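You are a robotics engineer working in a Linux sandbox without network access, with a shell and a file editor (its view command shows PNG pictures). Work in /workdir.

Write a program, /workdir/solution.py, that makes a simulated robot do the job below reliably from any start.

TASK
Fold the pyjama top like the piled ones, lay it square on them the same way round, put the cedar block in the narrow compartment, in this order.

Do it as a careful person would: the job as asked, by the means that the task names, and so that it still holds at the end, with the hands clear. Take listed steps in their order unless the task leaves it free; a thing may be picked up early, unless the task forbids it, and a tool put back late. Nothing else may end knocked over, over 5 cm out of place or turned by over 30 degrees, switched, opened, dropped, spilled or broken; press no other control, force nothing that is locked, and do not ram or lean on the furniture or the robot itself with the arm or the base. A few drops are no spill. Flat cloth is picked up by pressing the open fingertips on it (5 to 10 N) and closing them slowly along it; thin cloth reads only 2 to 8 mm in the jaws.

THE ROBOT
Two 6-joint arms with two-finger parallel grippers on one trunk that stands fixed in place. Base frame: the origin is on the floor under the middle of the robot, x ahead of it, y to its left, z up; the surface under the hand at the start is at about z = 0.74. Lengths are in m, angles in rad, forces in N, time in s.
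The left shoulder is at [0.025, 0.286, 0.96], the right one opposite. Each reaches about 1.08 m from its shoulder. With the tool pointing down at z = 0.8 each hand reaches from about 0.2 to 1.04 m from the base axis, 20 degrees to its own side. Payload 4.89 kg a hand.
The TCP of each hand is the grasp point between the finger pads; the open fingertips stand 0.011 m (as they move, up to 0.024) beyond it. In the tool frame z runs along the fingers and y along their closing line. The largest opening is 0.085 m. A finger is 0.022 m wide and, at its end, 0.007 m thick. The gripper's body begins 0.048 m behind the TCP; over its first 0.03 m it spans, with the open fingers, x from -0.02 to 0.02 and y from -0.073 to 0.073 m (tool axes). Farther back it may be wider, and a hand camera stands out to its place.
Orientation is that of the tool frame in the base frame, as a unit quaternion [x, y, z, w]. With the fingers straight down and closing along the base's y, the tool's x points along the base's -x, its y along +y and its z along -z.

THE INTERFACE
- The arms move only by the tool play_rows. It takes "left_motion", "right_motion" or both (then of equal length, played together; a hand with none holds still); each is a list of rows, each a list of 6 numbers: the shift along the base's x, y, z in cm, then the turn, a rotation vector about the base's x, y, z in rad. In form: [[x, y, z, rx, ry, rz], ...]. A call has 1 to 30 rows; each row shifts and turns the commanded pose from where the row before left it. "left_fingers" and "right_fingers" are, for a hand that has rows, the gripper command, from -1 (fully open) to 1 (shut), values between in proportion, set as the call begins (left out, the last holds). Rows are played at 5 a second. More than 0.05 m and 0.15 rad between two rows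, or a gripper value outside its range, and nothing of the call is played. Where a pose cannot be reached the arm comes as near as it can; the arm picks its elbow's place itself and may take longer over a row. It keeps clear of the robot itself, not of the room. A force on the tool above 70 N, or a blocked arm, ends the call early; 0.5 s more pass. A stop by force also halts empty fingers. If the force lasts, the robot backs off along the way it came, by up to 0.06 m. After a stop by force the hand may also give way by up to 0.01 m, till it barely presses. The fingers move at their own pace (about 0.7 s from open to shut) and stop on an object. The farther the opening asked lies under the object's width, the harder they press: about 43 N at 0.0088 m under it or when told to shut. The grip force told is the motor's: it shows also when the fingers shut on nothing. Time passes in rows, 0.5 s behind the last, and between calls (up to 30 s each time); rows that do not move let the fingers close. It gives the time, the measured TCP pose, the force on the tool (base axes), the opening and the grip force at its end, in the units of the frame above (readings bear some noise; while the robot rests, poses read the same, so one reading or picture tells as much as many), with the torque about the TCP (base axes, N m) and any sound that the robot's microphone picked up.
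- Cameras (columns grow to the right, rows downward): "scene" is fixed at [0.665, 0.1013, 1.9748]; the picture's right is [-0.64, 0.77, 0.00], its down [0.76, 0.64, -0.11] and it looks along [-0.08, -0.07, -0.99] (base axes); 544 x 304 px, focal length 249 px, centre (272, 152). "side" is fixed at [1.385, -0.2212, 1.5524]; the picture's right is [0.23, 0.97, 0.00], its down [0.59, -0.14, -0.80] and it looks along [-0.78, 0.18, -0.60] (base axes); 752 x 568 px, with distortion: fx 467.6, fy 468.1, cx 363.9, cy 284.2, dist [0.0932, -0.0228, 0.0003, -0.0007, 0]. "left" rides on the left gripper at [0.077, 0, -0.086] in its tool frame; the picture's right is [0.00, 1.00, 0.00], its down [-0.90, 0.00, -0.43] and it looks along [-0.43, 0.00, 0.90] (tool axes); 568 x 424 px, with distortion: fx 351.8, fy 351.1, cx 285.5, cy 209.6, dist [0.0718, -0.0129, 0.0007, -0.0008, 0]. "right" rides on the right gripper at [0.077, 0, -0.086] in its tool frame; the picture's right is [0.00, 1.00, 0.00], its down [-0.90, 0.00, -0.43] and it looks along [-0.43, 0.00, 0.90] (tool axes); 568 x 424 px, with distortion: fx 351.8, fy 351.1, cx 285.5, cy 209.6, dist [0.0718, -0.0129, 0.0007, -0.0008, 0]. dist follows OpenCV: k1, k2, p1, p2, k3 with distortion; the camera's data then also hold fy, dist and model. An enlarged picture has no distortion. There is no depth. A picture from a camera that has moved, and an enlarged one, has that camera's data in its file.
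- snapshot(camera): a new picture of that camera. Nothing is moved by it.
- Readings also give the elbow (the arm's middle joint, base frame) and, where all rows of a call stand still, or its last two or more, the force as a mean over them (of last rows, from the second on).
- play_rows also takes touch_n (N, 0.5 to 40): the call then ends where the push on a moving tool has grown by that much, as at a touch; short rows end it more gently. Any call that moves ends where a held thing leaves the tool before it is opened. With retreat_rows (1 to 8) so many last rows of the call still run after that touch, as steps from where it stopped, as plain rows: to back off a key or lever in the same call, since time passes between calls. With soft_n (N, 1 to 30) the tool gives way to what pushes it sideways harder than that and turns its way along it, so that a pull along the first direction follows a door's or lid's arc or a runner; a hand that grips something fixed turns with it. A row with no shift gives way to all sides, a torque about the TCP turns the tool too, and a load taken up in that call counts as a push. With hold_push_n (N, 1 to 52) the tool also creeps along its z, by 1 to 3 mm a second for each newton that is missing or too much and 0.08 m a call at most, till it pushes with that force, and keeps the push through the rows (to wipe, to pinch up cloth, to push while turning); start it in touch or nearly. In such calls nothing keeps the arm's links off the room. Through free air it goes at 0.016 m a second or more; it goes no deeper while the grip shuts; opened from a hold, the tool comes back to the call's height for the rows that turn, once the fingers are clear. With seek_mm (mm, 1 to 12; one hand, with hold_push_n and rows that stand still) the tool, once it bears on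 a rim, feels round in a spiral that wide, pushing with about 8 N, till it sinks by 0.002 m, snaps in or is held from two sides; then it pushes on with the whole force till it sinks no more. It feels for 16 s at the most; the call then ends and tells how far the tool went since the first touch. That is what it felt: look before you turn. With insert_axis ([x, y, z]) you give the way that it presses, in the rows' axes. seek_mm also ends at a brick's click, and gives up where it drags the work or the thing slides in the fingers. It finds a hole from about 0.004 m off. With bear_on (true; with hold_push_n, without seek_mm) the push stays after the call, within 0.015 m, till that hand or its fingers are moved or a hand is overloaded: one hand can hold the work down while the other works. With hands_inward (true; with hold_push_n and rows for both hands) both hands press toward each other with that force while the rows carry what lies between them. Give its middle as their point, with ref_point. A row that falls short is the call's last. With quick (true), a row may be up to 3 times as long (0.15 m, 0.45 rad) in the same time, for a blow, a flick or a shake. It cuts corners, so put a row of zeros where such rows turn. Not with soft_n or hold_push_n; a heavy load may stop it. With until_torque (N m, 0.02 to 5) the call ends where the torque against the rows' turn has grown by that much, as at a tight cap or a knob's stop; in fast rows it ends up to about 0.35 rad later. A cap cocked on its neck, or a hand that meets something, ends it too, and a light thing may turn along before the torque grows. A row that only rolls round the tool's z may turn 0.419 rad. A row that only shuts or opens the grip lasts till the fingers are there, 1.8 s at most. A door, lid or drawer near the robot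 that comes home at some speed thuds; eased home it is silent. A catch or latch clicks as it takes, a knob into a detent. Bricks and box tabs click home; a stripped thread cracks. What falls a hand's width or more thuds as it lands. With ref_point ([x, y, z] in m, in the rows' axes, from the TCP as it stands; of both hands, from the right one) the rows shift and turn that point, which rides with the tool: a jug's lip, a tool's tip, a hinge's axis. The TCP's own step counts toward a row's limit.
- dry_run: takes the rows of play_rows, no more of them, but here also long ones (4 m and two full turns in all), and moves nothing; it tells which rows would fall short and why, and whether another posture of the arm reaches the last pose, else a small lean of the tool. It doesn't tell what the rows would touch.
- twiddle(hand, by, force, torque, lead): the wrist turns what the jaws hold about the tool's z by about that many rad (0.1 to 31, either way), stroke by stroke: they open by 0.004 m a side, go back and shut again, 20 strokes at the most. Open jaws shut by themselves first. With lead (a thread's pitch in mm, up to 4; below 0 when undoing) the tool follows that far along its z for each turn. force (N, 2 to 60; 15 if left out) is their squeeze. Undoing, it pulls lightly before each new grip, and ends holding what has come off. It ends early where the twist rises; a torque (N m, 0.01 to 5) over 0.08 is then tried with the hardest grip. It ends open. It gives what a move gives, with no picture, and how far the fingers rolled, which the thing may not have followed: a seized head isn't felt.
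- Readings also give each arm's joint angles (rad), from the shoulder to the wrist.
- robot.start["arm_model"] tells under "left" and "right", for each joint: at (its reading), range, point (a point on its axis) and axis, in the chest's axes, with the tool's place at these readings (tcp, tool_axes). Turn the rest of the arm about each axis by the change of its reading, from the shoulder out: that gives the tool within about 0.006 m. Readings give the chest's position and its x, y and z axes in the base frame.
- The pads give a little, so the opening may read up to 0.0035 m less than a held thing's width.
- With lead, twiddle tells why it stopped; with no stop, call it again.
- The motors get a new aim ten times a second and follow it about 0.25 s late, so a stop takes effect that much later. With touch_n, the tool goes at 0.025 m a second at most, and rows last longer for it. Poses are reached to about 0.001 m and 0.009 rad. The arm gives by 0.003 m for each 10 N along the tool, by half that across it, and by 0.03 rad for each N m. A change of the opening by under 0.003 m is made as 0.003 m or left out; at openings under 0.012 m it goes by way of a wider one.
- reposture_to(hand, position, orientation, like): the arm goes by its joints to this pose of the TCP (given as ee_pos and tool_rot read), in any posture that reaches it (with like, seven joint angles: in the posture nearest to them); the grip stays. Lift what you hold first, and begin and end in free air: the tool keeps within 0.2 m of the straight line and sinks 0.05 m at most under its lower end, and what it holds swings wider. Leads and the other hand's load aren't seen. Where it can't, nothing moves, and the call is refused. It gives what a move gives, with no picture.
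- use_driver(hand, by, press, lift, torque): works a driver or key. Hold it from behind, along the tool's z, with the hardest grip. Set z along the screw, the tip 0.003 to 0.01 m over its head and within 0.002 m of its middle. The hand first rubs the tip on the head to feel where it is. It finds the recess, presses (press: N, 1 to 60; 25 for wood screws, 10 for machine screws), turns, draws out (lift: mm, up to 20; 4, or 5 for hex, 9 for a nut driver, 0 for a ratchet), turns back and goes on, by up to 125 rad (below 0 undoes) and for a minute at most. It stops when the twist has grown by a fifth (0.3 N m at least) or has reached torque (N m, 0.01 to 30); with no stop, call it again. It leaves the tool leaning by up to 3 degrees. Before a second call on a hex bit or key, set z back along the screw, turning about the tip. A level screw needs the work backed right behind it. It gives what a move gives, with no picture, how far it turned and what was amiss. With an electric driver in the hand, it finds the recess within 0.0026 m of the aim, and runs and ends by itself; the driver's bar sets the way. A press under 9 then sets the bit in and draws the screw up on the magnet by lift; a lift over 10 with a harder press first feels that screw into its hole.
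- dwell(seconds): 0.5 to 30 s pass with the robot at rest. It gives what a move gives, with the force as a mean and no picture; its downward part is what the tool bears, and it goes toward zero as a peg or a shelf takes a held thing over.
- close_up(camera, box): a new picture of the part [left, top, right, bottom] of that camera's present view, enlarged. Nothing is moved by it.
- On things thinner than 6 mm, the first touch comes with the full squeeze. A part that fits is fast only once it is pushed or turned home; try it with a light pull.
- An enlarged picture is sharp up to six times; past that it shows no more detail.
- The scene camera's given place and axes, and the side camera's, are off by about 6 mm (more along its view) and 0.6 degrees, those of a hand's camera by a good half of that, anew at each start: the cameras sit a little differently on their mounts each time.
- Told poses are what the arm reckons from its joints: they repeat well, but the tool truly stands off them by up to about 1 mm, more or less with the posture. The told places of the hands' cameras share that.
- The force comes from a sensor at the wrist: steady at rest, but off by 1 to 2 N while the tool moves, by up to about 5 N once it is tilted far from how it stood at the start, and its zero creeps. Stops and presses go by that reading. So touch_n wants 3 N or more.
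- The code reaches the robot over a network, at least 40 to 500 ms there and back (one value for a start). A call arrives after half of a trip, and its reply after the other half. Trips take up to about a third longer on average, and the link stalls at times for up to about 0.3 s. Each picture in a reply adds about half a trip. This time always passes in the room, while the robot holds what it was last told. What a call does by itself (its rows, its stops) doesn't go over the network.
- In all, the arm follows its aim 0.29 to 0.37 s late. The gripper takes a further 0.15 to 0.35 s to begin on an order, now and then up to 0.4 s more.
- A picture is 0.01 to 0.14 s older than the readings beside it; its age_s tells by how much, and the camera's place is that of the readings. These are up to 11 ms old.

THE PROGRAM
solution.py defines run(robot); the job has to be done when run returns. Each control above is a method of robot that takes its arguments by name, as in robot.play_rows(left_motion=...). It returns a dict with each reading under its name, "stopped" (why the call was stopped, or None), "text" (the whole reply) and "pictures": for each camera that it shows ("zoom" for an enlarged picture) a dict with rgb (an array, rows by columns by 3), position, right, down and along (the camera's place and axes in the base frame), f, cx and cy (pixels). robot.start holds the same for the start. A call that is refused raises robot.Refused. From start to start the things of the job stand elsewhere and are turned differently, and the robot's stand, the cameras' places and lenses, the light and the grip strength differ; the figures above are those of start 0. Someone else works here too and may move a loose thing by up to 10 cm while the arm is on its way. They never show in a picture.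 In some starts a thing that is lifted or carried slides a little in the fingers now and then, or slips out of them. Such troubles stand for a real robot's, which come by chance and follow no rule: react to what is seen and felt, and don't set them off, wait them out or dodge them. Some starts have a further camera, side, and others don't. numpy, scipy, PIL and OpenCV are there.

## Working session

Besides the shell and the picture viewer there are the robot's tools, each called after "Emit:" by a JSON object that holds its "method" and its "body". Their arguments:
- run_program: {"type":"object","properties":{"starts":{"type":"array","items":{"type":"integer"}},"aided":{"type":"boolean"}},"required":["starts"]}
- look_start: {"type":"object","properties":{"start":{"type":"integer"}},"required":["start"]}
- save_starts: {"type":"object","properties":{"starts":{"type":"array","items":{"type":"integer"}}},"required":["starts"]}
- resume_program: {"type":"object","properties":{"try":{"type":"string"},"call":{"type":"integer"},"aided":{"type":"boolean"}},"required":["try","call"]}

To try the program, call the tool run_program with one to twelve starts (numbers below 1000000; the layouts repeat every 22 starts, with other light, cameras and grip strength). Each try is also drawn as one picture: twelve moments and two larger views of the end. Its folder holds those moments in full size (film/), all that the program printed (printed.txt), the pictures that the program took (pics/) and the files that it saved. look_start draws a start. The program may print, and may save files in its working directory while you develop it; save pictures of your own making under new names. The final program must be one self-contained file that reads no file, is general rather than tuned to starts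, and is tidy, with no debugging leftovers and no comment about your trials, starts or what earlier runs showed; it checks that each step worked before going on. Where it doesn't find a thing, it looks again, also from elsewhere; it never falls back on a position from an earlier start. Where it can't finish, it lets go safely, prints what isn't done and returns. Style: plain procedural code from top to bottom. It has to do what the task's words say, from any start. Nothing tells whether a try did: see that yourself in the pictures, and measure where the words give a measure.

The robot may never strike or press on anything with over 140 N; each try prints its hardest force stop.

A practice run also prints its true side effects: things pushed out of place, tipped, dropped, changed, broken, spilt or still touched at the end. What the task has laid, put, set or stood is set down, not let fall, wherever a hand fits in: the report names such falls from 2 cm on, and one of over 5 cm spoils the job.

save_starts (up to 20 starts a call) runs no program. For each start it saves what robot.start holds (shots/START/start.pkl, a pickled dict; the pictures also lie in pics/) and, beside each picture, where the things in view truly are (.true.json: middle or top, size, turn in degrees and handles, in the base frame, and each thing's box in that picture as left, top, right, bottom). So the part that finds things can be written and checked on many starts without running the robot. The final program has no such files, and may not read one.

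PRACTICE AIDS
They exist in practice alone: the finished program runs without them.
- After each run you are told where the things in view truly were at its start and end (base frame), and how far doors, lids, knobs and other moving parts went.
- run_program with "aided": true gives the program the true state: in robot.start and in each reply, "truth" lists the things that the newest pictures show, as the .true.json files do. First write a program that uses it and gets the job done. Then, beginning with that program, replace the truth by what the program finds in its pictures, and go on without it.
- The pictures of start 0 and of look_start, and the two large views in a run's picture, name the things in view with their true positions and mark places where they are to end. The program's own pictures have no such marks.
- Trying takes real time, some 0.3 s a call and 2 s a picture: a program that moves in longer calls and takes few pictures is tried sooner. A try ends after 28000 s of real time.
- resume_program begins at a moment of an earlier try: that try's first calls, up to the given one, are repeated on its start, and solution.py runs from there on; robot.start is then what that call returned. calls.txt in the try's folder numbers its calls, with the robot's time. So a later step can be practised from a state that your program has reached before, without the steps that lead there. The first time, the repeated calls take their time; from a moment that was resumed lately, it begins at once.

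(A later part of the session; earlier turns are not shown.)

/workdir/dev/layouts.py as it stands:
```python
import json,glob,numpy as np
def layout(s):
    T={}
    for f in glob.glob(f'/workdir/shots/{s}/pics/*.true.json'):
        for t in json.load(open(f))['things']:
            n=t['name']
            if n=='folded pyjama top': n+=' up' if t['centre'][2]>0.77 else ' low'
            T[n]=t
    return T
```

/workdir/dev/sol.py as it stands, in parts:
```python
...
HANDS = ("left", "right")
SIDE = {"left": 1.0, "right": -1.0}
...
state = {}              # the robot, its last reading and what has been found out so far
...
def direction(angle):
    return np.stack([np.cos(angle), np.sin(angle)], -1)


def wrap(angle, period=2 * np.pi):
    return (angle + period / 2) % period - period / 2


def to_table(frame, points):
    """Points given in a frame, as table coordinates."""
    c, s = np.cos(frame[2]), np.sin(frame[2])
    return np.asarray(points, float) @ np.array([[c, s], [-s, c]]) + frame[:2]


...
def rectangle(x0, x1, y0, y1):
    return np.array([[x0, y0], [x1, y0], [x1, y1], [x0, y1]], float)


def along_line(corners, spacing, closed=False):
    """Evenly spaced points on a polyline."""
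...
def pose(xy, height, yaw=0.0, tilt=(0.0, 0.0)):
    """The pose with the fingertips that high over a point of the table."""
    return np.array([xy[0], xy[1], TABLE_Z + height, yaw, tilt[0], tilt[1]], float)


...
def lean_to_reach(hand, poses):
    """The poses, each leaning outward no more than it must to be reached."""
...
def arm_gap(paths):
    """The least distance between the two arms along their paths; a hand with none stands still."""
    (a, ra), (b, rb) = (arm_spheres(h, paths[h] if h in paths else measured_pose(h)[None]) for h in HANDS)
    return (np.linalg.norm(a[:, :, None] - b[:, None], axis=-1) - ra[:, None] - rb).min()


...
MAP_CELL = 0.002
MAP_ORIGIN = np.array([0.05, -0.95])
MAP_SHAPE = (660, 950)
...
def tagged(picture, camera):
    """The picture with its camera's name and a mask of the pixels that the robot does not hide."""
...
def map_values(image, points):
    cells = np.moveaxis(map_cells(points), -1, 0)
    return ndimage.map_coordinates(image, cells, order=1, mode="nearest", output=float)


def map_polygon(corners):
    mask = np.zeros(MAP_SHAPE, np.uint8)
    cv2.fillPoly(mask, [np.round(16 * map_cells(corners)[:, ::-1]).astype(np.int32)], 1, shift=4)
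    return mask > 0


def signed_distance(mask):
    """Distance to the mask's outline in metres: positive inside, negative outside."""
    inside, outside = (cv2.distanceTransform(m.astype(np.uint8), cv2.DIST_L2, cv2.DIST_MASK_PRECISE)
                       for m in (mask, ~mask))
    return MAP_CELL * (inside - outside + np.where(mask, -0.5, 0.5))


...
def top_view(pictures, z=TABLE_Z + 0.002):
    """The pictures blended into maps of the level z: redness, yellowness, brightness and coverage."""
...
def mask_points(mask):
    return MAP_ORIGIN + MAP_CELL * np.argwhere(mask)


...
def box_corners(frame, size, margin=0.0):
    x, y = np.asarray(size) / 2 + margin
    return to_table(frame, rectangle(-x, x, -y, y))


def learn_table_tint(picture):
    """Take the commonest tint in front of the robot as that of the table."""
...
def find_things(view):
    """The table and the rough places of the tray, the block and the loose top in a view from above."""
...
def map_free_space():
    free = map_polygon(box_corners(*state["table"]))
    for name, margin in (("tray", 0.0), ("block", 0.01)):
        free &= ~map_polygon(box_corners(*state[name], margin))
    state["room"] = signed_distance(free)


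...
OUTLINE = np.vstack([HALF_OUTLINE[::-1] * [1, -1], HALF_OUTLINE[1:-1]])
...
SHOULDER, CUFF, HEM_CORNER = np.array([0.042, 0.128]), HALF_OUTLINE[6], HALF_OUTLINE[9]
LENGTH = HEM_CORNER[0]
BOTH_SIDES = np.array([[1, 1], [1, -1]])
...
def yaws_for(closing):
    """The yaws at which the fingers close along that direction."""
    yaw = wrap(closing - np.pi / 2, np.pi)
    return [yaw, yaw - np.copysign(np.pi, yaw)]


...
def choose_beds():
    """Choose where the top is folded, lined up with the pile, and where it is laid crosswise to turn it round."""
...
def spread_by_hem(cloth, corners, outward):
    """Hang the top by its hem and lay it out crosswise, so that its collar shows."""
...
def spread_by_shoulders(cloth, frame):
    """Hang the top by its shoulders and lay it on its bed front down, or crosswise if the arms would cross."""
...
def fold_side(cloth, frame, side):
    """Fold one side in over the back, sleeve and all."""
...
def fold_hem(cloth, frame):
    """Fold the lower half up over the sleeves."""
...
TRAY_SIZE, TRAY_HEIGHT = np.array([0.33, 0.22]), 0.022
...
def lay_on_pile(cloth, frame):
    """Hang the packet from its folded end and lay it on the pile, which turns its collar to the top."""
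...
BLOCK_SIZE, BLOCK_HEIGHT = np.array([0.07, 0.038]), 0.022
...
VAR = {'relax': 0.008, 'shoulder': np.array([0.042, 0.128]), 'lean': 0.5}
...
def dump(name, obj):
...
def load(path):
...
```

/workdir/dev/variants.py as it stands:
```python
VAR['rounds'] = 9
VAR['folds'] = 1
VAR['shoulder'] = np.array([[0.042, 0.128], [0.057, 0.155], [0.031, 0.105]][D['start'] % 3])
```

View /tmp/m.png

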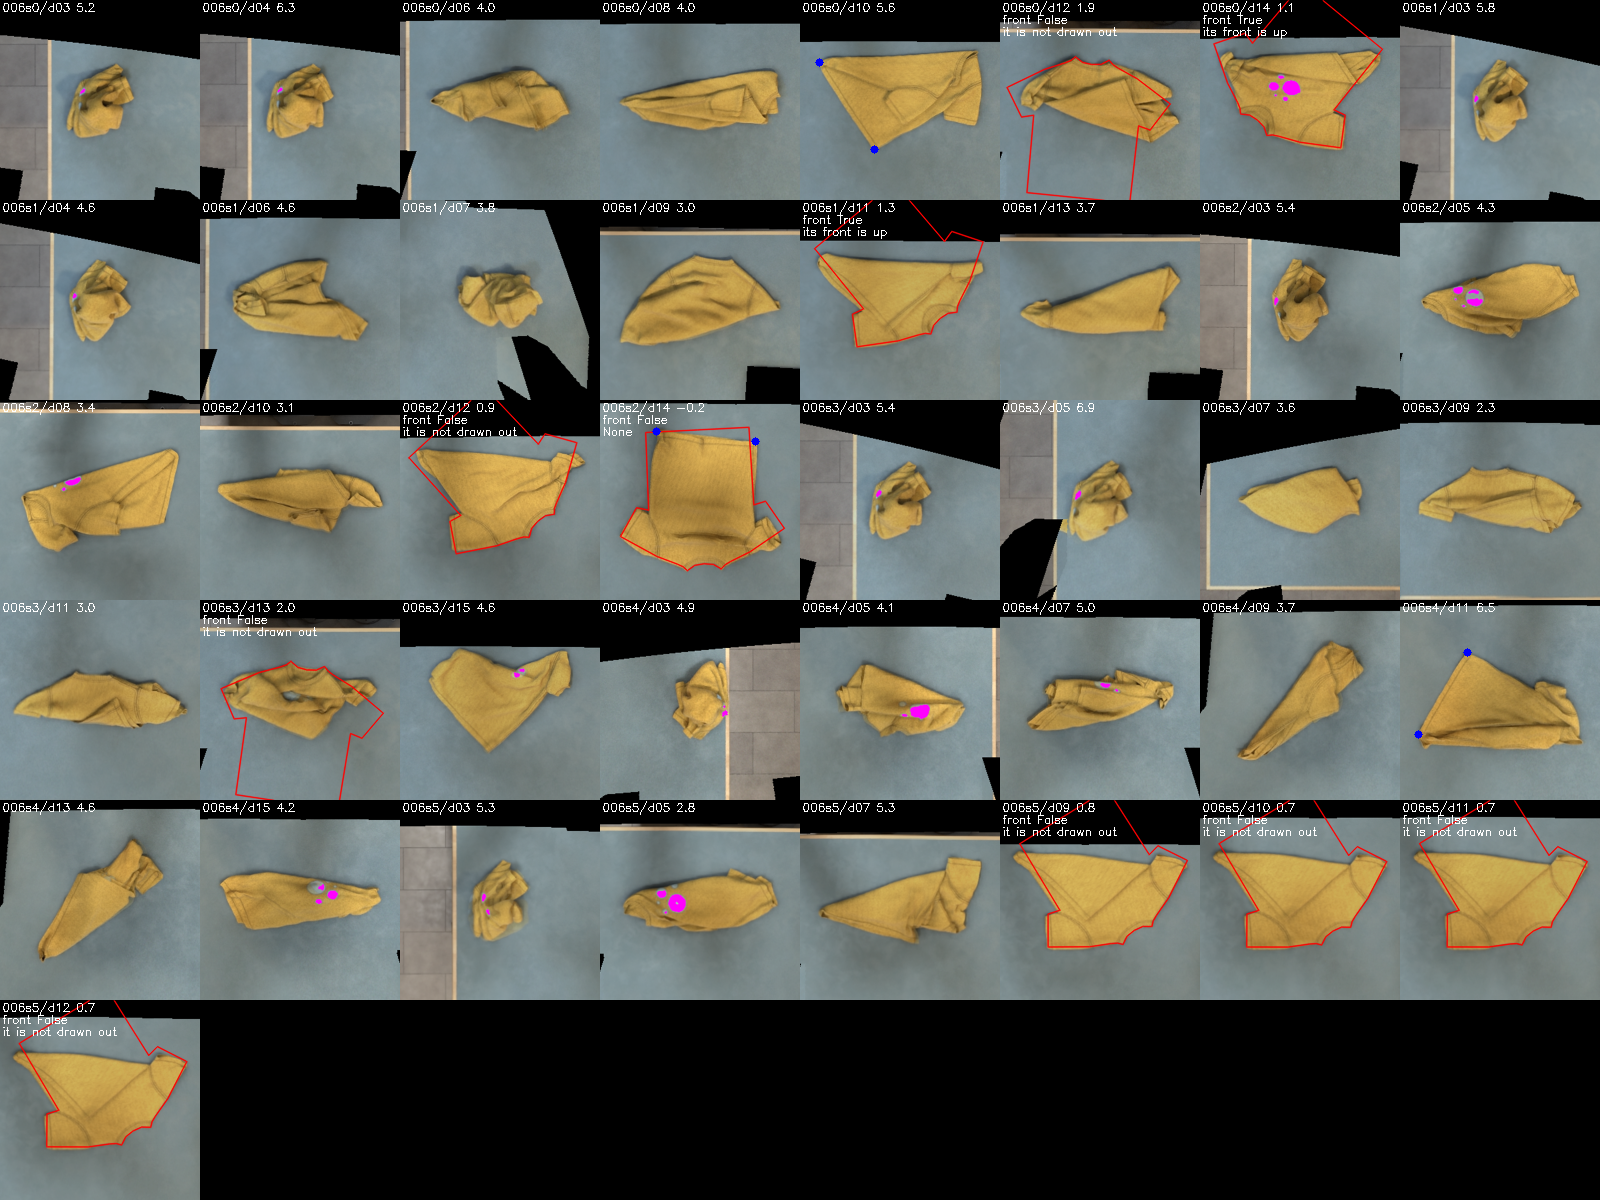

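```bash
cd /workdir; cat > dev/mock.py <<'E'
import sys; sys.path.insert(0,'/workdir/dev')
import sol
from sol import *
from layouts import layout
class Mock:
    def __init__(s):
        s.r={'time':0.0,'stopped':None}
        for h in HANDS:
            s.r[h+'_ee_pos']=np.array([0.55,0.3*SIDE[h],1.08]); s.r[h+'_tool_rot']=np.array([0,1.,0,0]); s.r[h+'_grip_width']=0.085; s.r[h+'_contact_force']=np.array([0,0,7.])
        s.start=dict(s.r); s.log=[]
    def play_rows(s,**k):
        for h in HANDS:
            if h+'_motion' in k:
                rows=np.array(k[h+'_motion']); assert len(rows)<=30
                assert np.linalg.norm(rows[:,:3],axis=1).max()<5 and np.linalg.norm(rows[:,3:],axis=1).max()<0.15,(rows)
                R=Rotation.from_quat(s.r[h+'_tool_rot']); p=s.r[h+'_ee_pos']
                for r in rows: p=p+r[:3]/100; R=Rotation.from_rotvec(r[3:])*R
                s.r[h+'_ee_pos']=p; s.r[h+'_tool_rot']=R.as_quat(); n=len(rows)
                if h+'_fingers' in k: s.r[h+'_grip_width']=max(0.003,(1-k[h+'_fingers'])/2*0.085)
        s.r['time']+=0.2*n+0.7
        return dict(s.r)
def fake_cloth(poly):
    mask=map_polygon(poly); depth=cv2.GaussianBlur(signed_distance(mask),(0,0),0.8); points=mask_points(mask)
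    contour=max(cv2.findContours(mask.astype(np.uint8),cv2.RETR_EXTERNAL,cv2.CHAIN_APPROX_NONE)[0],key=len)
    return {'mask':mask,'depth':depth,'points':points,'centre':points.mean(0),'outline':MAP_ORIGIN+MAP_CELL*contour[:,0,::-1],'area':mask.sum()*MAP_CELL**2,'print':np.zeros(MAP_SHAPE,bool),'whole':True,
      'view':{'bright':np.ones(MAP_SHAPE,np.float32)}}
def setup(s):
    T=layout(s); m=Mock(); state.clear(); state.update(robot=m,reading=m.start,mounts={},table_tint={},shut={h:False for h in HANDS})
    return T,m
E
python3 - <<'E'
import sys; sys.path.insert(0,'/workdir/dev')
from layouts import *
for k,v in layout(0).items(): print(k,v)
for k,v in layout(8).items(): print(k,v)
E
cat runs/006_start4/log.txt | head -8; cat runs/006_start0/log.txt | head -8; ls dev; grep -n "def " dev/lib.py
```

```text
yellow pyjama top {'name': 'yellow pyjama top', 'centre': [0.598, -0.488, 0.775], 'corners': [[0.691, -0.556, 0.744], [0.584, -0.382, 0.748], [0.485, -0.434, 0.742], [0.551, -0.546, 0.749]], 'top_z': 0.864, 'own_corners': [[0.665, -0.516, 0.742], [0.611, -0.495, 0.741], [0.591, -0.39, 0.745], [0.635, -0.569, 0.741]], 'lies_open': 0.18, 'neck': [0.512, -0.435, 0.742]}
cedar block {'name': 'cedar block', 'centre': [0.757, 0.507, 0.751], 'size': [0.07, 0.038, 0.022], 'yaw': -177.0, 'tilt': 0, 'foot_top_z': [0.74, 0.762], 'box': [549, 241, 582, 297]}
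narrow compartment {'name': 'narrow compartment', 'top': [0.61, 0.318, 0.746], 'size': [0.2, 0.064], 'yaw': 94.0}
folded pyjama top up {'name': 'folded pyjama top', 'centre': [0.778, 0.327, 0.777], 'size': [0.189, 0.229, 0.021], 'yaw': 95.0, 'tilt': 0, 'foot_top_z': [0.767, 0.788], 'box': [358, 208, 526, 365]}
linen tray {'name': 'linen tray', 'centre': [0.734, 0.327, 0.751], 'size': [0.22, 0.33, 0.022], 'yaw': 94.0, 'tilt': 0, 'foot_top_z': [0.74, 0.762], 'box': [341, 108, 567, 362]}
folded pyjama top low {'name': 'folded pyjama top', 'centre': [0.764, 0.331, 0.756], 'size': [0.189, 0.229, 0.021], 'yaw': 93.0, 'tilt': 0, 'foot_top_z': [0.744, 0.768], 'box': [362, 197, 523, 343]}
yellow pyjama top {'name': 'yellow pyjama top', 'centre': [0.651, 0.547, 0.775], 'corners': [[0.536, 0.536, 0.744], [0.731, 0.476, 0.748], [0.772, 0.58, 0.742], [0.623, 0.612, 0.75]], 'top_z': 0.864, 'own_corners': [[0.583, 0.523, 0.742], [0.637, 0.543, 0.741], [0.721, 0.477, 0.745], [0.57, 0.583, 0.741]], 'lies_open': 0.19, 'neck': [0.751, 0.563, 0.742], 'box': [345, 87, 487, 268]}
cedar block {'name': 'cedar block', 'centre': [0.471, -0.505, 0.751], 'size': [0.07, 0.038, 0.022], 'yaw': -152.0, 'tilt': 0, 'foot_top_z': [0.74, 0.762]}
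narrow compartment {'name': 'narrow compartment', 'top': [0.569, -0.292, 0.746], 'size': [0.2, 0.064], 'yaw': -90.0}
folded pyjama top up {'name': 'folded pyjama top', 'centre': [0.401, -0.289, 0.777], 'size': [0.189, 0.229, 0.021], 'yaw': -89.0, 'tilt': 0, 'foot_top_z': [0.767, 0.788]}
linen tray {'name': 'linen tray', 'centre': [0.445, -0.292, 0.751], 'size': [0.22, 0.33, 0.022], 'yaw': -90.0, 'tilt': 0, 'foot_top_z': [0.74, 0.762]}
folded pyjama top low {'name': 'folded pyjama top', 'centre': [0.412, -0.297, 0.756], 'size': [0.189, 0.229, 0.021], 'yaw': -91.0, 'tilt': 0, 'foot_top_z': [0.744, 0.768]}
[   9   4.7] {'table': (array([ 0.698 , -0.032 , -1.5708]), array([1.212, 0.768])), 'tray': (array([ 0.5512, -0.3865, -0.0867]), array([0.3387, 0.2294])), 'top': (array([0.803, 0.494, 0.   ]), array([0.286, 0.148])), 'block': (array([ 0.5782, -0.6067, -0.1419]), array([0.0781, 0.0501]))}
[  22  15.6] left camera: 78 points agree on its mount
[  22  15.6] mount left [-3.1439 -1.9263 -0.1894  3.1019  0.0319  1.3652] 323 18
[  22  15.6] right camera: 243 points agree on its mount
[  22  15.6] mount right [ 1.7746 -0.7484  0.1228  1.2685 -2.1071 -2.3012] 511 168
[  26  19.3] top: 0.24 m long, 0.026 m2, shoulders off by 13.3 mm
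[  55  28.8] pinch {'left': (array([ 0.6751,  0.5503,  0.7431, -0.2629, -0.001 , -0.0079]), 0.0052, [-1.8, -0.5, 7.4])}
[ 162  47.1] top: 0.39 m long, 0.049 m2, shoulders off by 4.5 mm
[  10   5.1] {'table': (array([ 0.597 , -0.015 , -1.5708]), array([1.214, 0.77 ])), 'tray': (array([0.7427, 0.3316, 0.0689]), array([0.3428, 0.2281])), 'top': (array([ 0.6073, -0.4866, -1.1384]), array([0.2253, 0.1725])), 'block': (array([0.7617, 0.5112, 0.0666]), array([0.0818, 0.0478]))}
[  26  16.4] left camera: 243 points agree on its mount
[  26  16.4] mount left [-1.7446 -1.5084  0.1962  0.7536 -2.0147 -1.2546] 485 65
[  27  16.4] right camera: 232 points agree on its mount
[  27  16.4] mount right [ 0.3042  1.0424  1.2     5.3101 -0.1983 -4.136 ] 400 214
[  31  20.2] top: 0.24 m long, 0.028 m2, shoulders off by 11.7 mm
[  56  29.7] pinch {'right': (array([ 0.5061, -0.4382,  0.742 ,  0.2606,  0.    , -0.    ]), 0.0, [-0.9, -0.8, 5.4])}
[  56  29.7] again: the fingers closed on nothing
__pycache__
build.py
e_fold.py
e_pinch.py
e_tr.py
e_tr2.py
layouts.py
lib.py
mock.py
mont.py
old_spread.txt
rv.sh
sol.py
states.py
variants.py
6:def init(robot):
8:def log(*a):
10:def pos(h): return np.array(S['r'][h+'_ee_pos'],float)
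11:def rot(h): return Rot.from_quat(S['r'][h+'_tool_rot'])
12:def width(h): return S['r'][h+'_grip_width']
13:def force(h): return np.array(S['r'][h+'_contact_force'])
14:def down(yaw=0.,tilt=None):
17:def grip_cmd(w): return float(np.clip(1-2*w/0.085,-1,1))
18:def play(**kw):
22:def move(paths,step=0.045,turn=0.14,fingers=None,**kw):
42:def still(hs,n=1,fingers=None,**kw):
46:def snap(c):
48:def zoom(c,box):
50:def shirt_truth():
53:def project(pic,P):
60:def ortho(pic,x0,x1,y0,y1,res=0.002,z=0.742):
64:def yellow(rgb):
67:def zoom_on(c,full,x0,x1,y0,y1,z=0.742):
72:def save(name,rgb):
78:def wrap_yaw(a): return (a+np.pi/2)%np.pi-np.pi/2
79:def yaw_for(d): return wrap_yaw(np.arctan2(d[1],d[0])-np.pi/2)
80:def pinch(targets,w=0.05,hover=0.86):
85:def release(hs,w=0.05):
88:def park():
90:def top(name,box=(0.3,0.95,-0.55,0.25)):
98:def unit(v): return np.asarray(v,float)/np.linalg.norm(v)
100:def stretch_of(h,p,r):
106:def pose(h,p,yaw=0.,limit=0.79):
113:def pinch(targets,w=0.035,hover=0.86):
118:def look(name,c):
```

```bash
cd /workdir; cat >> dev/mock.py <<'E'
def scene(s):
    T,m=setup(s)
    c='/workdir/shots/%d/table.pkl'%s
    if not os.path.exists(c):
        st=pickle.load(open('/workdir/shots/%d/start.pkl'%s,'rb')); state['reading']=st
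        p=tagged(st['pictures']['scene'],'scene'); p['clear'][:]=1; learn_table_tint(p); v=top_view([p])
        pickle.dump(find_things(v)['table'],open(c,'wb')); state['reading']=m.start
    tb=pickle.load(open(c,'rb')); 
    far=box_corners(*tb)[:,0].max(); tb=(np.array([far-0.385,tb[0][1],np.pi/2]),np.array([1.21,0.77]))
    state['table']=tb
    a=np.radians(T['linen tray']['yaw']-90); state['tray']=(np.r_[T['linen tray']['centre'][:2],a],TRAY_SIZE)
    P=T['folded pyjama top up']; state['pile']=np.r_[P['centre'][:2],wrap(np.radians(P['yaw']-90))]
    B=T['cedar block']; state['block']=(np.r_[B['centre'][:2],np.radians(B['yaw'])],BLOCK_SIZE)
    state['top']=(np.r_[T['yellow pyjama top']['centre'][:2],0],np.array([.2,.2]))
    map_free_space(); return T,m
E
cat > /tmp/t2.py <<'E'
import sys; sys.path.insert(0,'/workdir/dev')
from mock import *
import traceback
VAR['snaps']=False
quiet=lambda *a: None
logs=[]
sol.dbg=lambda *a: logs.append(a); sol.say=quiet
def tryit(name,f):
    logs.clear(); t=time.time()
    try: f(); g=[l for l in logs if l[0]=='grips']; sh=[l for l in logs if l[0]=='short by']
    except Failed as e: return '%s FAIL(%s)'%(name,str(e)[:22])
    return '%s %s%s'%(name,('%.3f'%max(g[0][1])) if g else '',' short %.2f'%sh[0][1] if sh else '')
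for s in map(int,sys.argv[1:]):
    T,m=scene(s); choose_beds(); bed=state['bed']; cb=state['cross_bed']
    out=['s%d near %.2f pile %s bed %s room %.3f cross %s'%(s,state['table'][0][0]-0.385,state['pile'].round(2),bed.round(2),map_values(state['room'],to_table(bed,along_line(OUTLINE,0.02,True))).min(),cb.round(2))]
    flat=fake_cloth(to_table(bed,OUTLINE)); crossc=fake_cloth(to_table(cb,OUTLINE))
    res=[]
    res.append(tryit('resh',lambda: spread_by_shoulders(flat,bed)))
    res.append(tryit('cross',lambda: spread_by_shoulders(crossc,cb)))
    sf=sol.shows_front; sol.shows_front=lambda c,f: True
    res.append(tryit('crossF',lambda: spread_by_shoulders(crossc,cb)))
    res.append(tryit('bedF',lambda: spread_by_shoulders(flat,bed)))
    sol.shows_front=sf
    res.append(tryit('hem',lambda: spread_by_hem(flat,to_table(bed,HEM_CORNER*BOTH_SIDES),direction(bed[2]))))
    res.append(tryit('s0',lambda: fold_side(flat,bed,0)))
    res.append(tryit('s1',lambda: fold_side(flat,bed,1)))
    res.append(tryit('fh',lambda: fold_hem(fake_cloth(to_table(bed,rectangle(0,LENGTH,-.087,.087))),bed)))
    res.append(tryit('lay',lambda: lay_on_pile(fake_cloth(to_table(bed,rectangle(0,0.22,-.09,.09))),bed)))
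    print(out[0]); print('    ',' | '.join(res),flush=True)
E
(python3 /tmp/t2.py 0 1 2 3 4 5 6 7 8 9 > /tmp/a.txt 2>&1 &  python3 /tmp/t2.py 10 11 12 13 14 15 16 17 18 19 > /tmp/b.txt 2>&1; wait); cat /tmp/a.txt /tmp/b.txt
```

```text
s0 near 0.23 pile [0.78 0.33 0.09] bed [ 0.79 -0.1   3.14] room 0.069 cross [ 0.6   0.   -1.57]
     resh 0.184 | cross 0.148 | crossF 0.148 | bedF FAIL(the arms would meet) | hem FAIL(the two spots cannot b) | s0 0.040 | s1 0.040 | fh 0.034 | lay 0.024 short 0.05
Traceback (most recent call last):
  File "/tmp/t2.py", line 14, in <module>
    T,m=scene(s); choose_beds(); bed=state['bed']; cb=state['cross_bed']
        ~~~~~^^^
  File "/workdir/dev/mock.py", line 40, in scene
    a=np.radians(T['linen tray']['yaw']-90); state['tray']=(np.r_[T['linen tray']['centre'][:2],a],TRAY_SIZE)
                 ~^^^^^^^^^^^^^^
KeyError: 'linen tray'
Traceback (most recent call last):
  File "/tmp/t2.py", line 14, in <module>
    T,m=scene(s); choose_beds(); bed=state['bed']; cb=state['cross_bed']
        ~~~~~^^^
  File "/workdir/dev/mock.py", line 40, in scene
    a=np.radians(T['linen tray']['yaw']-90); state['tray']=(np.r_[T['linen tray']['centre'][:2],a],TRAY_SIZE)
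                 ~^^^^^^^^^^^^^^
KeyError: 'linen tray'
```

```bash
cd /workdir; python3 - <<'E'
import sys; sys.path.insert(0,'/workdir/dev')
from layouts import *
for s in range(20): print(s,list(layout(s)))
E
```

```text
0 ['yellow pyjama top', 'cedar block', 'narrow compartment', 'folded pyjama top up', 'linen tray', 'folded pyjama top low']
1 ['yellow pyjama top', 'cedar block', 'narrow compartment']
2 ['yellow pyjama top', 'cedar block', 'narrow compartment', 'folded pyjama top up', 'linen tray', 'folded pyjama top low']
3 ['yellow pyjama top', 'cedar block', 'narrow compartment', 'folded pyjama top up', 'linen tray', 'folded pyjama top low']
4 ['yellow pyjama top', 'cedar block', 'narrow compartment', 'folded pyjama top up', 'folded pyjama top low', 'linen tray']
5 ['yellow pyjama top', 'cedar block', 'narrow compartment', 'folded pyjama top up', 'linen tray', 'folded pyjama top low']
6 ['yellow pyjama top', 'cedar block', 'narrow compartment', 'linen tray', 'folded pyjama top up']
7 ['yellow pyjama top', 'cedar block', 'narrow compartment', 'linen tray', 'folded pyjama top up', 'folded pyjama top low']
8 ['yellow pyjama top', 'cedar block', 'narrow compartment', 'folded pyjama top up', 'linen tray', 'folded pyjama top low']
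9 ['yellow pyjama top', 'cedar block', 'narrow compartment', 'linen tray', 'folded pyjama top up', 'folded pyjama top low']
10 ['yellow pyjama top', 'cedar block', 'narrow compartment']
11 ['yellow pyjama top', 'cedar block', 'narrow compartment']
12 ['yellow pyjama top', 'cedar block', 'narrow compartment', 'folded pyjama top up', 'linen tray', 'folded pyjama top low']
13 ['yellow pyjama top', 'cedar block', 'narrow compartment']
14 ['yellow pyjama top', 'cedar block', 'narrow compartment', 'linen tray', 'folded pyjama top up']
15 ['yellow pyjama top', 'cedar block', 'narrow compartment', 'linen tray']
16 ['yellow pyjama top', 'cedar block', 'narrow compartment', 'folded pyjama top up', 'folded pyjama top low', 'linen tray']
17 ['yellow pyjama top', 'cedar block', 'narrow compartment', 'folded pyjama top up', 'linen tray', 'folded pyjama top low']
18 ['yellow pyjama top', 'cedar block', 'narrow compartment', 'folded pyjama top up', 'folded pyjama top low', 'linen tray']
19 ['yellow pyjama top', 'cedar block', 'narrow compartment', 'folded pyjama top up', 'folded pyjama top low', 'linen tray']
```

```bash
cd /workdir; python3 - <<'E'
import re
s=open('dev/mock.py').read()
s=s.replace("""    a=np.radians(T['linen tray']['yaw']-90); state['tray']=(np.r_[T['linen tray']['centre'][:2],a],TRAY_SIZE)
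    P=T['folded pyjama top up']; state['pile']=np.r_[P['centre'][:2],wrap(np.radians(P['yaw']-90))]
""","""    C=T['narrow compartment']; a=wrap(np.radians(C['yaw']-90)); tray=np.r_[C['top'][:2]+0.124*direction(a),a]; state['tray']=(tray,TRAY_SIZE)
    state['pile']=np.r_[to_table(tray,(0.044,0)),a]
    if 'folded pyjama top up' in T: P=T['folded pyjama top up']; state['pile']=np.r_[P['centre'][:2],wrap(np.radians(P['yaw']-90))]
""")
open('dev/mock.py','w').write(s)
E
cat > /tmp/t3.py <<'E'
import sys; sys.path.insert(0,'/workdir/dev')
from mock import *
VAR['snaps']=False
T,m=scene(0); choose_beds(); bed=state['bed']; cb=state['cross_bed']
flat=fake_cloth(to_table(bed,OUTLINE)); sol.shows_front=lambda c,f: True
spread_by_shoulders(flat,bed)
E
python3 /tmp/t3.py
```

```text
[   0   0.0] beds [ 0.7875 -0.1     3.1416] [ 0.6     0.     -1.5708]
[   0   0.0] grips [-0.008] {'left': array([ 0.7345,  0.028 ,  0.74  , -1.5708, -0.    , -0.    ]), 'right': array([ 0.7345, -0.228 ,  0.74  , -1.5708,  0.    ,  0.    ])}
[   0   5.9] pressed l z4.0 w24.0 F[0. 0. 7.] r z4.0 w24.0 F[0. 0. 7.]
[   0   7.2] pinched l z4.0 w3.0 F[0. 0. 7.] r z4.0 w3.0 F[0. 0. 7.]Traceback (most recent call last):
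  File "/tmp/t3.py", line 6, in <module>
    spread_by_shoulders(flat,bed)
    ~~~~~~~~~~~~~~~~~~~^^^^^^^^^^
  File "/workdir/dev/sol.py", line 1013, in spread_by_shoulders
    return lift_and_lay(spots, [frame[2]] * 2, EDGE_PINCH, 2 * VAR['shoulder'][1], LENGTH - SHOULDER[0], places, VAR['lean'])
  File "/workdir/dev/sol.py", line 967, in lift_and_lay
    taut = pull_taut(span + 0.035 - np.linalg.norm(further["left"][1, :2] - further["right"][1, :2]))
  File "/workdir/dev/sol.py", line 875, in pull_taut
    move({h: [shifted(h, *(SIDE[h] * apart * most / 2))] for h in HANDS}, step=0.005, touch_n=3)
    ~~~~^^^^^^^^^^^^^^^^^^^^^^^^^^^^^^^^^^^^^^^^^^^^^^^^^^^^^^^^^^^^^^^^^^^^^^^^^^^^^^^^^^^^^^^^
  File "/workdir/dev/sol.py", line 243, in move
    raise Failed("the arms would meet")
sol.Failed: the arms would meet
```

```bash
cd /workdir; cat > /tmp/t4.py <<'E'
import sys; sys.path.insert(0,'/workdir/dev')
from mock import *
T,m=setup(0)
def best(c,phi,z):
    out=-1
    sp={'left':c+0.128*direction(phi),'right':c-0.128*direction(phi)}
    for ys in itertools.product(*[yaws_for(phi+np.pi/2)]*2):
        P={h:lean_to_reach(h,pose(sp[h],z,y)[None]) for h,y in zip(HANDS,ys)}
        if max(np.linalg.norm(p[0,4:]) for p in P.values())>(0.3 if z==0 else 0.9): continue
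        out=max(out,arm_gap(P))
    return out
for phi in (0,30,-20,180,150,200):
  for z in (0,0.41):
    print('phi',phi,'z',z)
    for x in (0.45,0.55,0.65,0.75):
        print('  x',x,np.array([best(np.array([x,y]),np.radians(phi),z) for y in np.arange(-0.4,0.41,0.1)]).round(3))
E
python3 /tmp/t4.py
```

```text
phi 0 z 0
  x 0.45 [0.108 0.094 0.082 0.069 0.054 0.039 0.027 0.022 0.025]
  x 0.55 [-1.     0.082  0.072  0.06   0.047  0.035  0.025  0.022  0.016]
  x 0.65 [-1.    -1.     0.054  0.053  0.042  0.032  0.024  0.022  0.044]
  x 0.75 [-1.    -1.    -1.     0.026  0.027  0.03   0.024  0.029 -1.   ]
phi 0 z 0.41
  x 0.45 [0.123 0.101 0.08  0.069 0.054 0.039 0.027 0.024 0.035]
  x 0.55 [0.109 0.095 0.07  0.05  0.047 0.035 0.025 0.043 0.035]
  x 0.65 [-1.     0.072  0.061  0.037  0.017  0.017  0.032  0.062  0.025]
  x 0.75 [-1.    -1.    -1.     0.022  0.006 -0.016  0.017  0.058  0.044]
phi 30 z 0
  x 0.45 [0.158 0.15  0.141 0.129 0.112 0.089 0.065 0.042 0.027]
  x 0.55 [0.159 0.143 0.133 0.122 0.104 0.084 0.064 0.045 0.03 ]
  x 0.65 [-1.     0.147  0.127  0.114  0.098  0.08   0.063  0.046  0.033]
  x 0.75 [-1.    -1.     0.13   0.11   0.093  0.078  0.062  0.048  0.084]
phi 30 z 0.41
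  x 0.45 [0.164 0.16  0.141 0.129 0.112 0.089 0.065 0.042 0.061]
  x 0.55 [0.162 0.156 0.142 0.122 0.104 0.084 0.064 0.045 0.08 ]
  x 0.65 [-1.     0.152  0.143  0.119  0.099  0.08   0.063  0.087  0.087]
  x 0.75 [-1.    -1.     0.138  0.124  0.099  0.075  0.079  0.106  0.1  ]
phi -20 z 0
  x 0.45 [-1.     0.048  0.046  0.037  0.028  0.023  0.01  -0.022 -0.05 ]
  x 0.55 [-1.    -1.     0.038  0.031  0.025  0.022  0.017 -0.01   0.001]
  x 0.65 [-1.    -1.    -0.006  0.022  0.023  0.022 -0.003 -0.028 -1.   ]
  x 0.75 [-1.    -1.    -1.    -1.    -0.007  0.008 -0.02   0.009 -1.   ]
phi -20 z 0.41
  x 0.45 [ 0.048  0.04   0.023  0.037  0.028  0.023  0.002 -0.008  0.009]
  x 0.55 [-1.     0.016  0.004 -0.005  0.02   0.022 -0.008  0.012  0.028]
  x 0.65 [-1.    -1.    -0.015 -0.032 -0.034 -0.008  0.014  0.023  0.015]
  x 0.75 [-1.    -1.    -1.    -0.042 -0.069 -0.052 -0.004  0.037 -1.   ]
phi 180 z 0
  x 0.45 [0.025 0.022 0.027 0.039 0.054 0.069 0.082 0.094 0.108]
  x 0.55 [ 0.016  0.022  0.025  0.035  0.047  0.06   0.072  0.082 -1.   ]
  x 0.65 [ 0.044  0.022  0.024  0.032  0.042  0.053  0.054 -1.    -1.   ]
  x 0.75 [-1.     0.029  0.024  0.03   0.027  0.026 -1.    -1.    -1.   ]
phi 180 z 0.41
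  x 0.45 [0.035 0.024 0.027 0.039 0.054 0.069 0.08  0.101 0.123]
  x 0.55 [ 0.035  0.043  0.025  0.035  0.047  0.05   0.07   0.095 -1.   ]
  x 0.65 [ 0.025  0.062  0.032  0.017  0.017  0.037  0.061  0.072 -1.   ]
  x 0.75 [ 0.044  0.058  0.017 -0.016  0.006  0.022  0.038 -1.    -1.   ]
phi 150 z 0
  x 0.45 [0.027 0.042 0.065 0.089 0.112 0.129 0.141 0.15  0.158]
  x 0.55 [0.03  0.045 0.064 0.084 0.104 0.122 0.133 0.143 0.159]
  x 0.65 [ 0.033  0.046  0.063  0.08   0.098  0.114  0.127  0.147 -1.   ]
  x 0.75 [ 0.084  0.048  0.062  0.078  0.093  0.11   0.13  -1.    -1.   ]
phi 150 z 0.41
  x 0.45 [0.061 0.042 0.065 0.089 0.112 0.129 0.141 0.16  0.164]
  x 0.55 [0.08  0.045 0.064 0.084 0.104 0.122 0.142 0.156 0.162]
  x 0.65 [ 0.087  0.087  0.063  0.08   0.099  0.119  0.143  0.152 -1.   ]
  x 0.75 [ 0.1    0.106  0.079  0.075  0.099  0.124  0.138 -1.    -1.   ]
phi 200 z 0
  x 0.45 [-0.05  -0.022  0.01   0.023  0.028  0.037  0.046  0.048 -1.   ]
  x 0.55 [ 0.001 -0.01   0.017  0.022  0.025  0.031  0.038 -1.    -1.   ]
  x 0.65 [-1.    -0.028 -0.003  0.022  0.023  0.022 -0.006 -1.    -1.   ]
  x 0.75 [-1.     0.009 -0.02   0.008 -0.007 -1.    -1.    -1.    -1.   ]
phi 200 z 0.41
  x 0.45 [ 0.009 -0.008  0.002  0.023  0.028  0.037  0.023  0.04   0.048]
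  x 0.55 [ 0.028  0.012 -0.008  0.022  0.02  -0.005  0.004  0.016 -1.   ]
  x 0.65 [ 0.015  0.023  0.014 -0.008 -0.034 -0.032 -0.015 -1.    -1.   ]
  x 0.75 [-1.     0.037 -0.004 -0.052 -0.069 -0.042 -1.    -1.    -1.   ]
```

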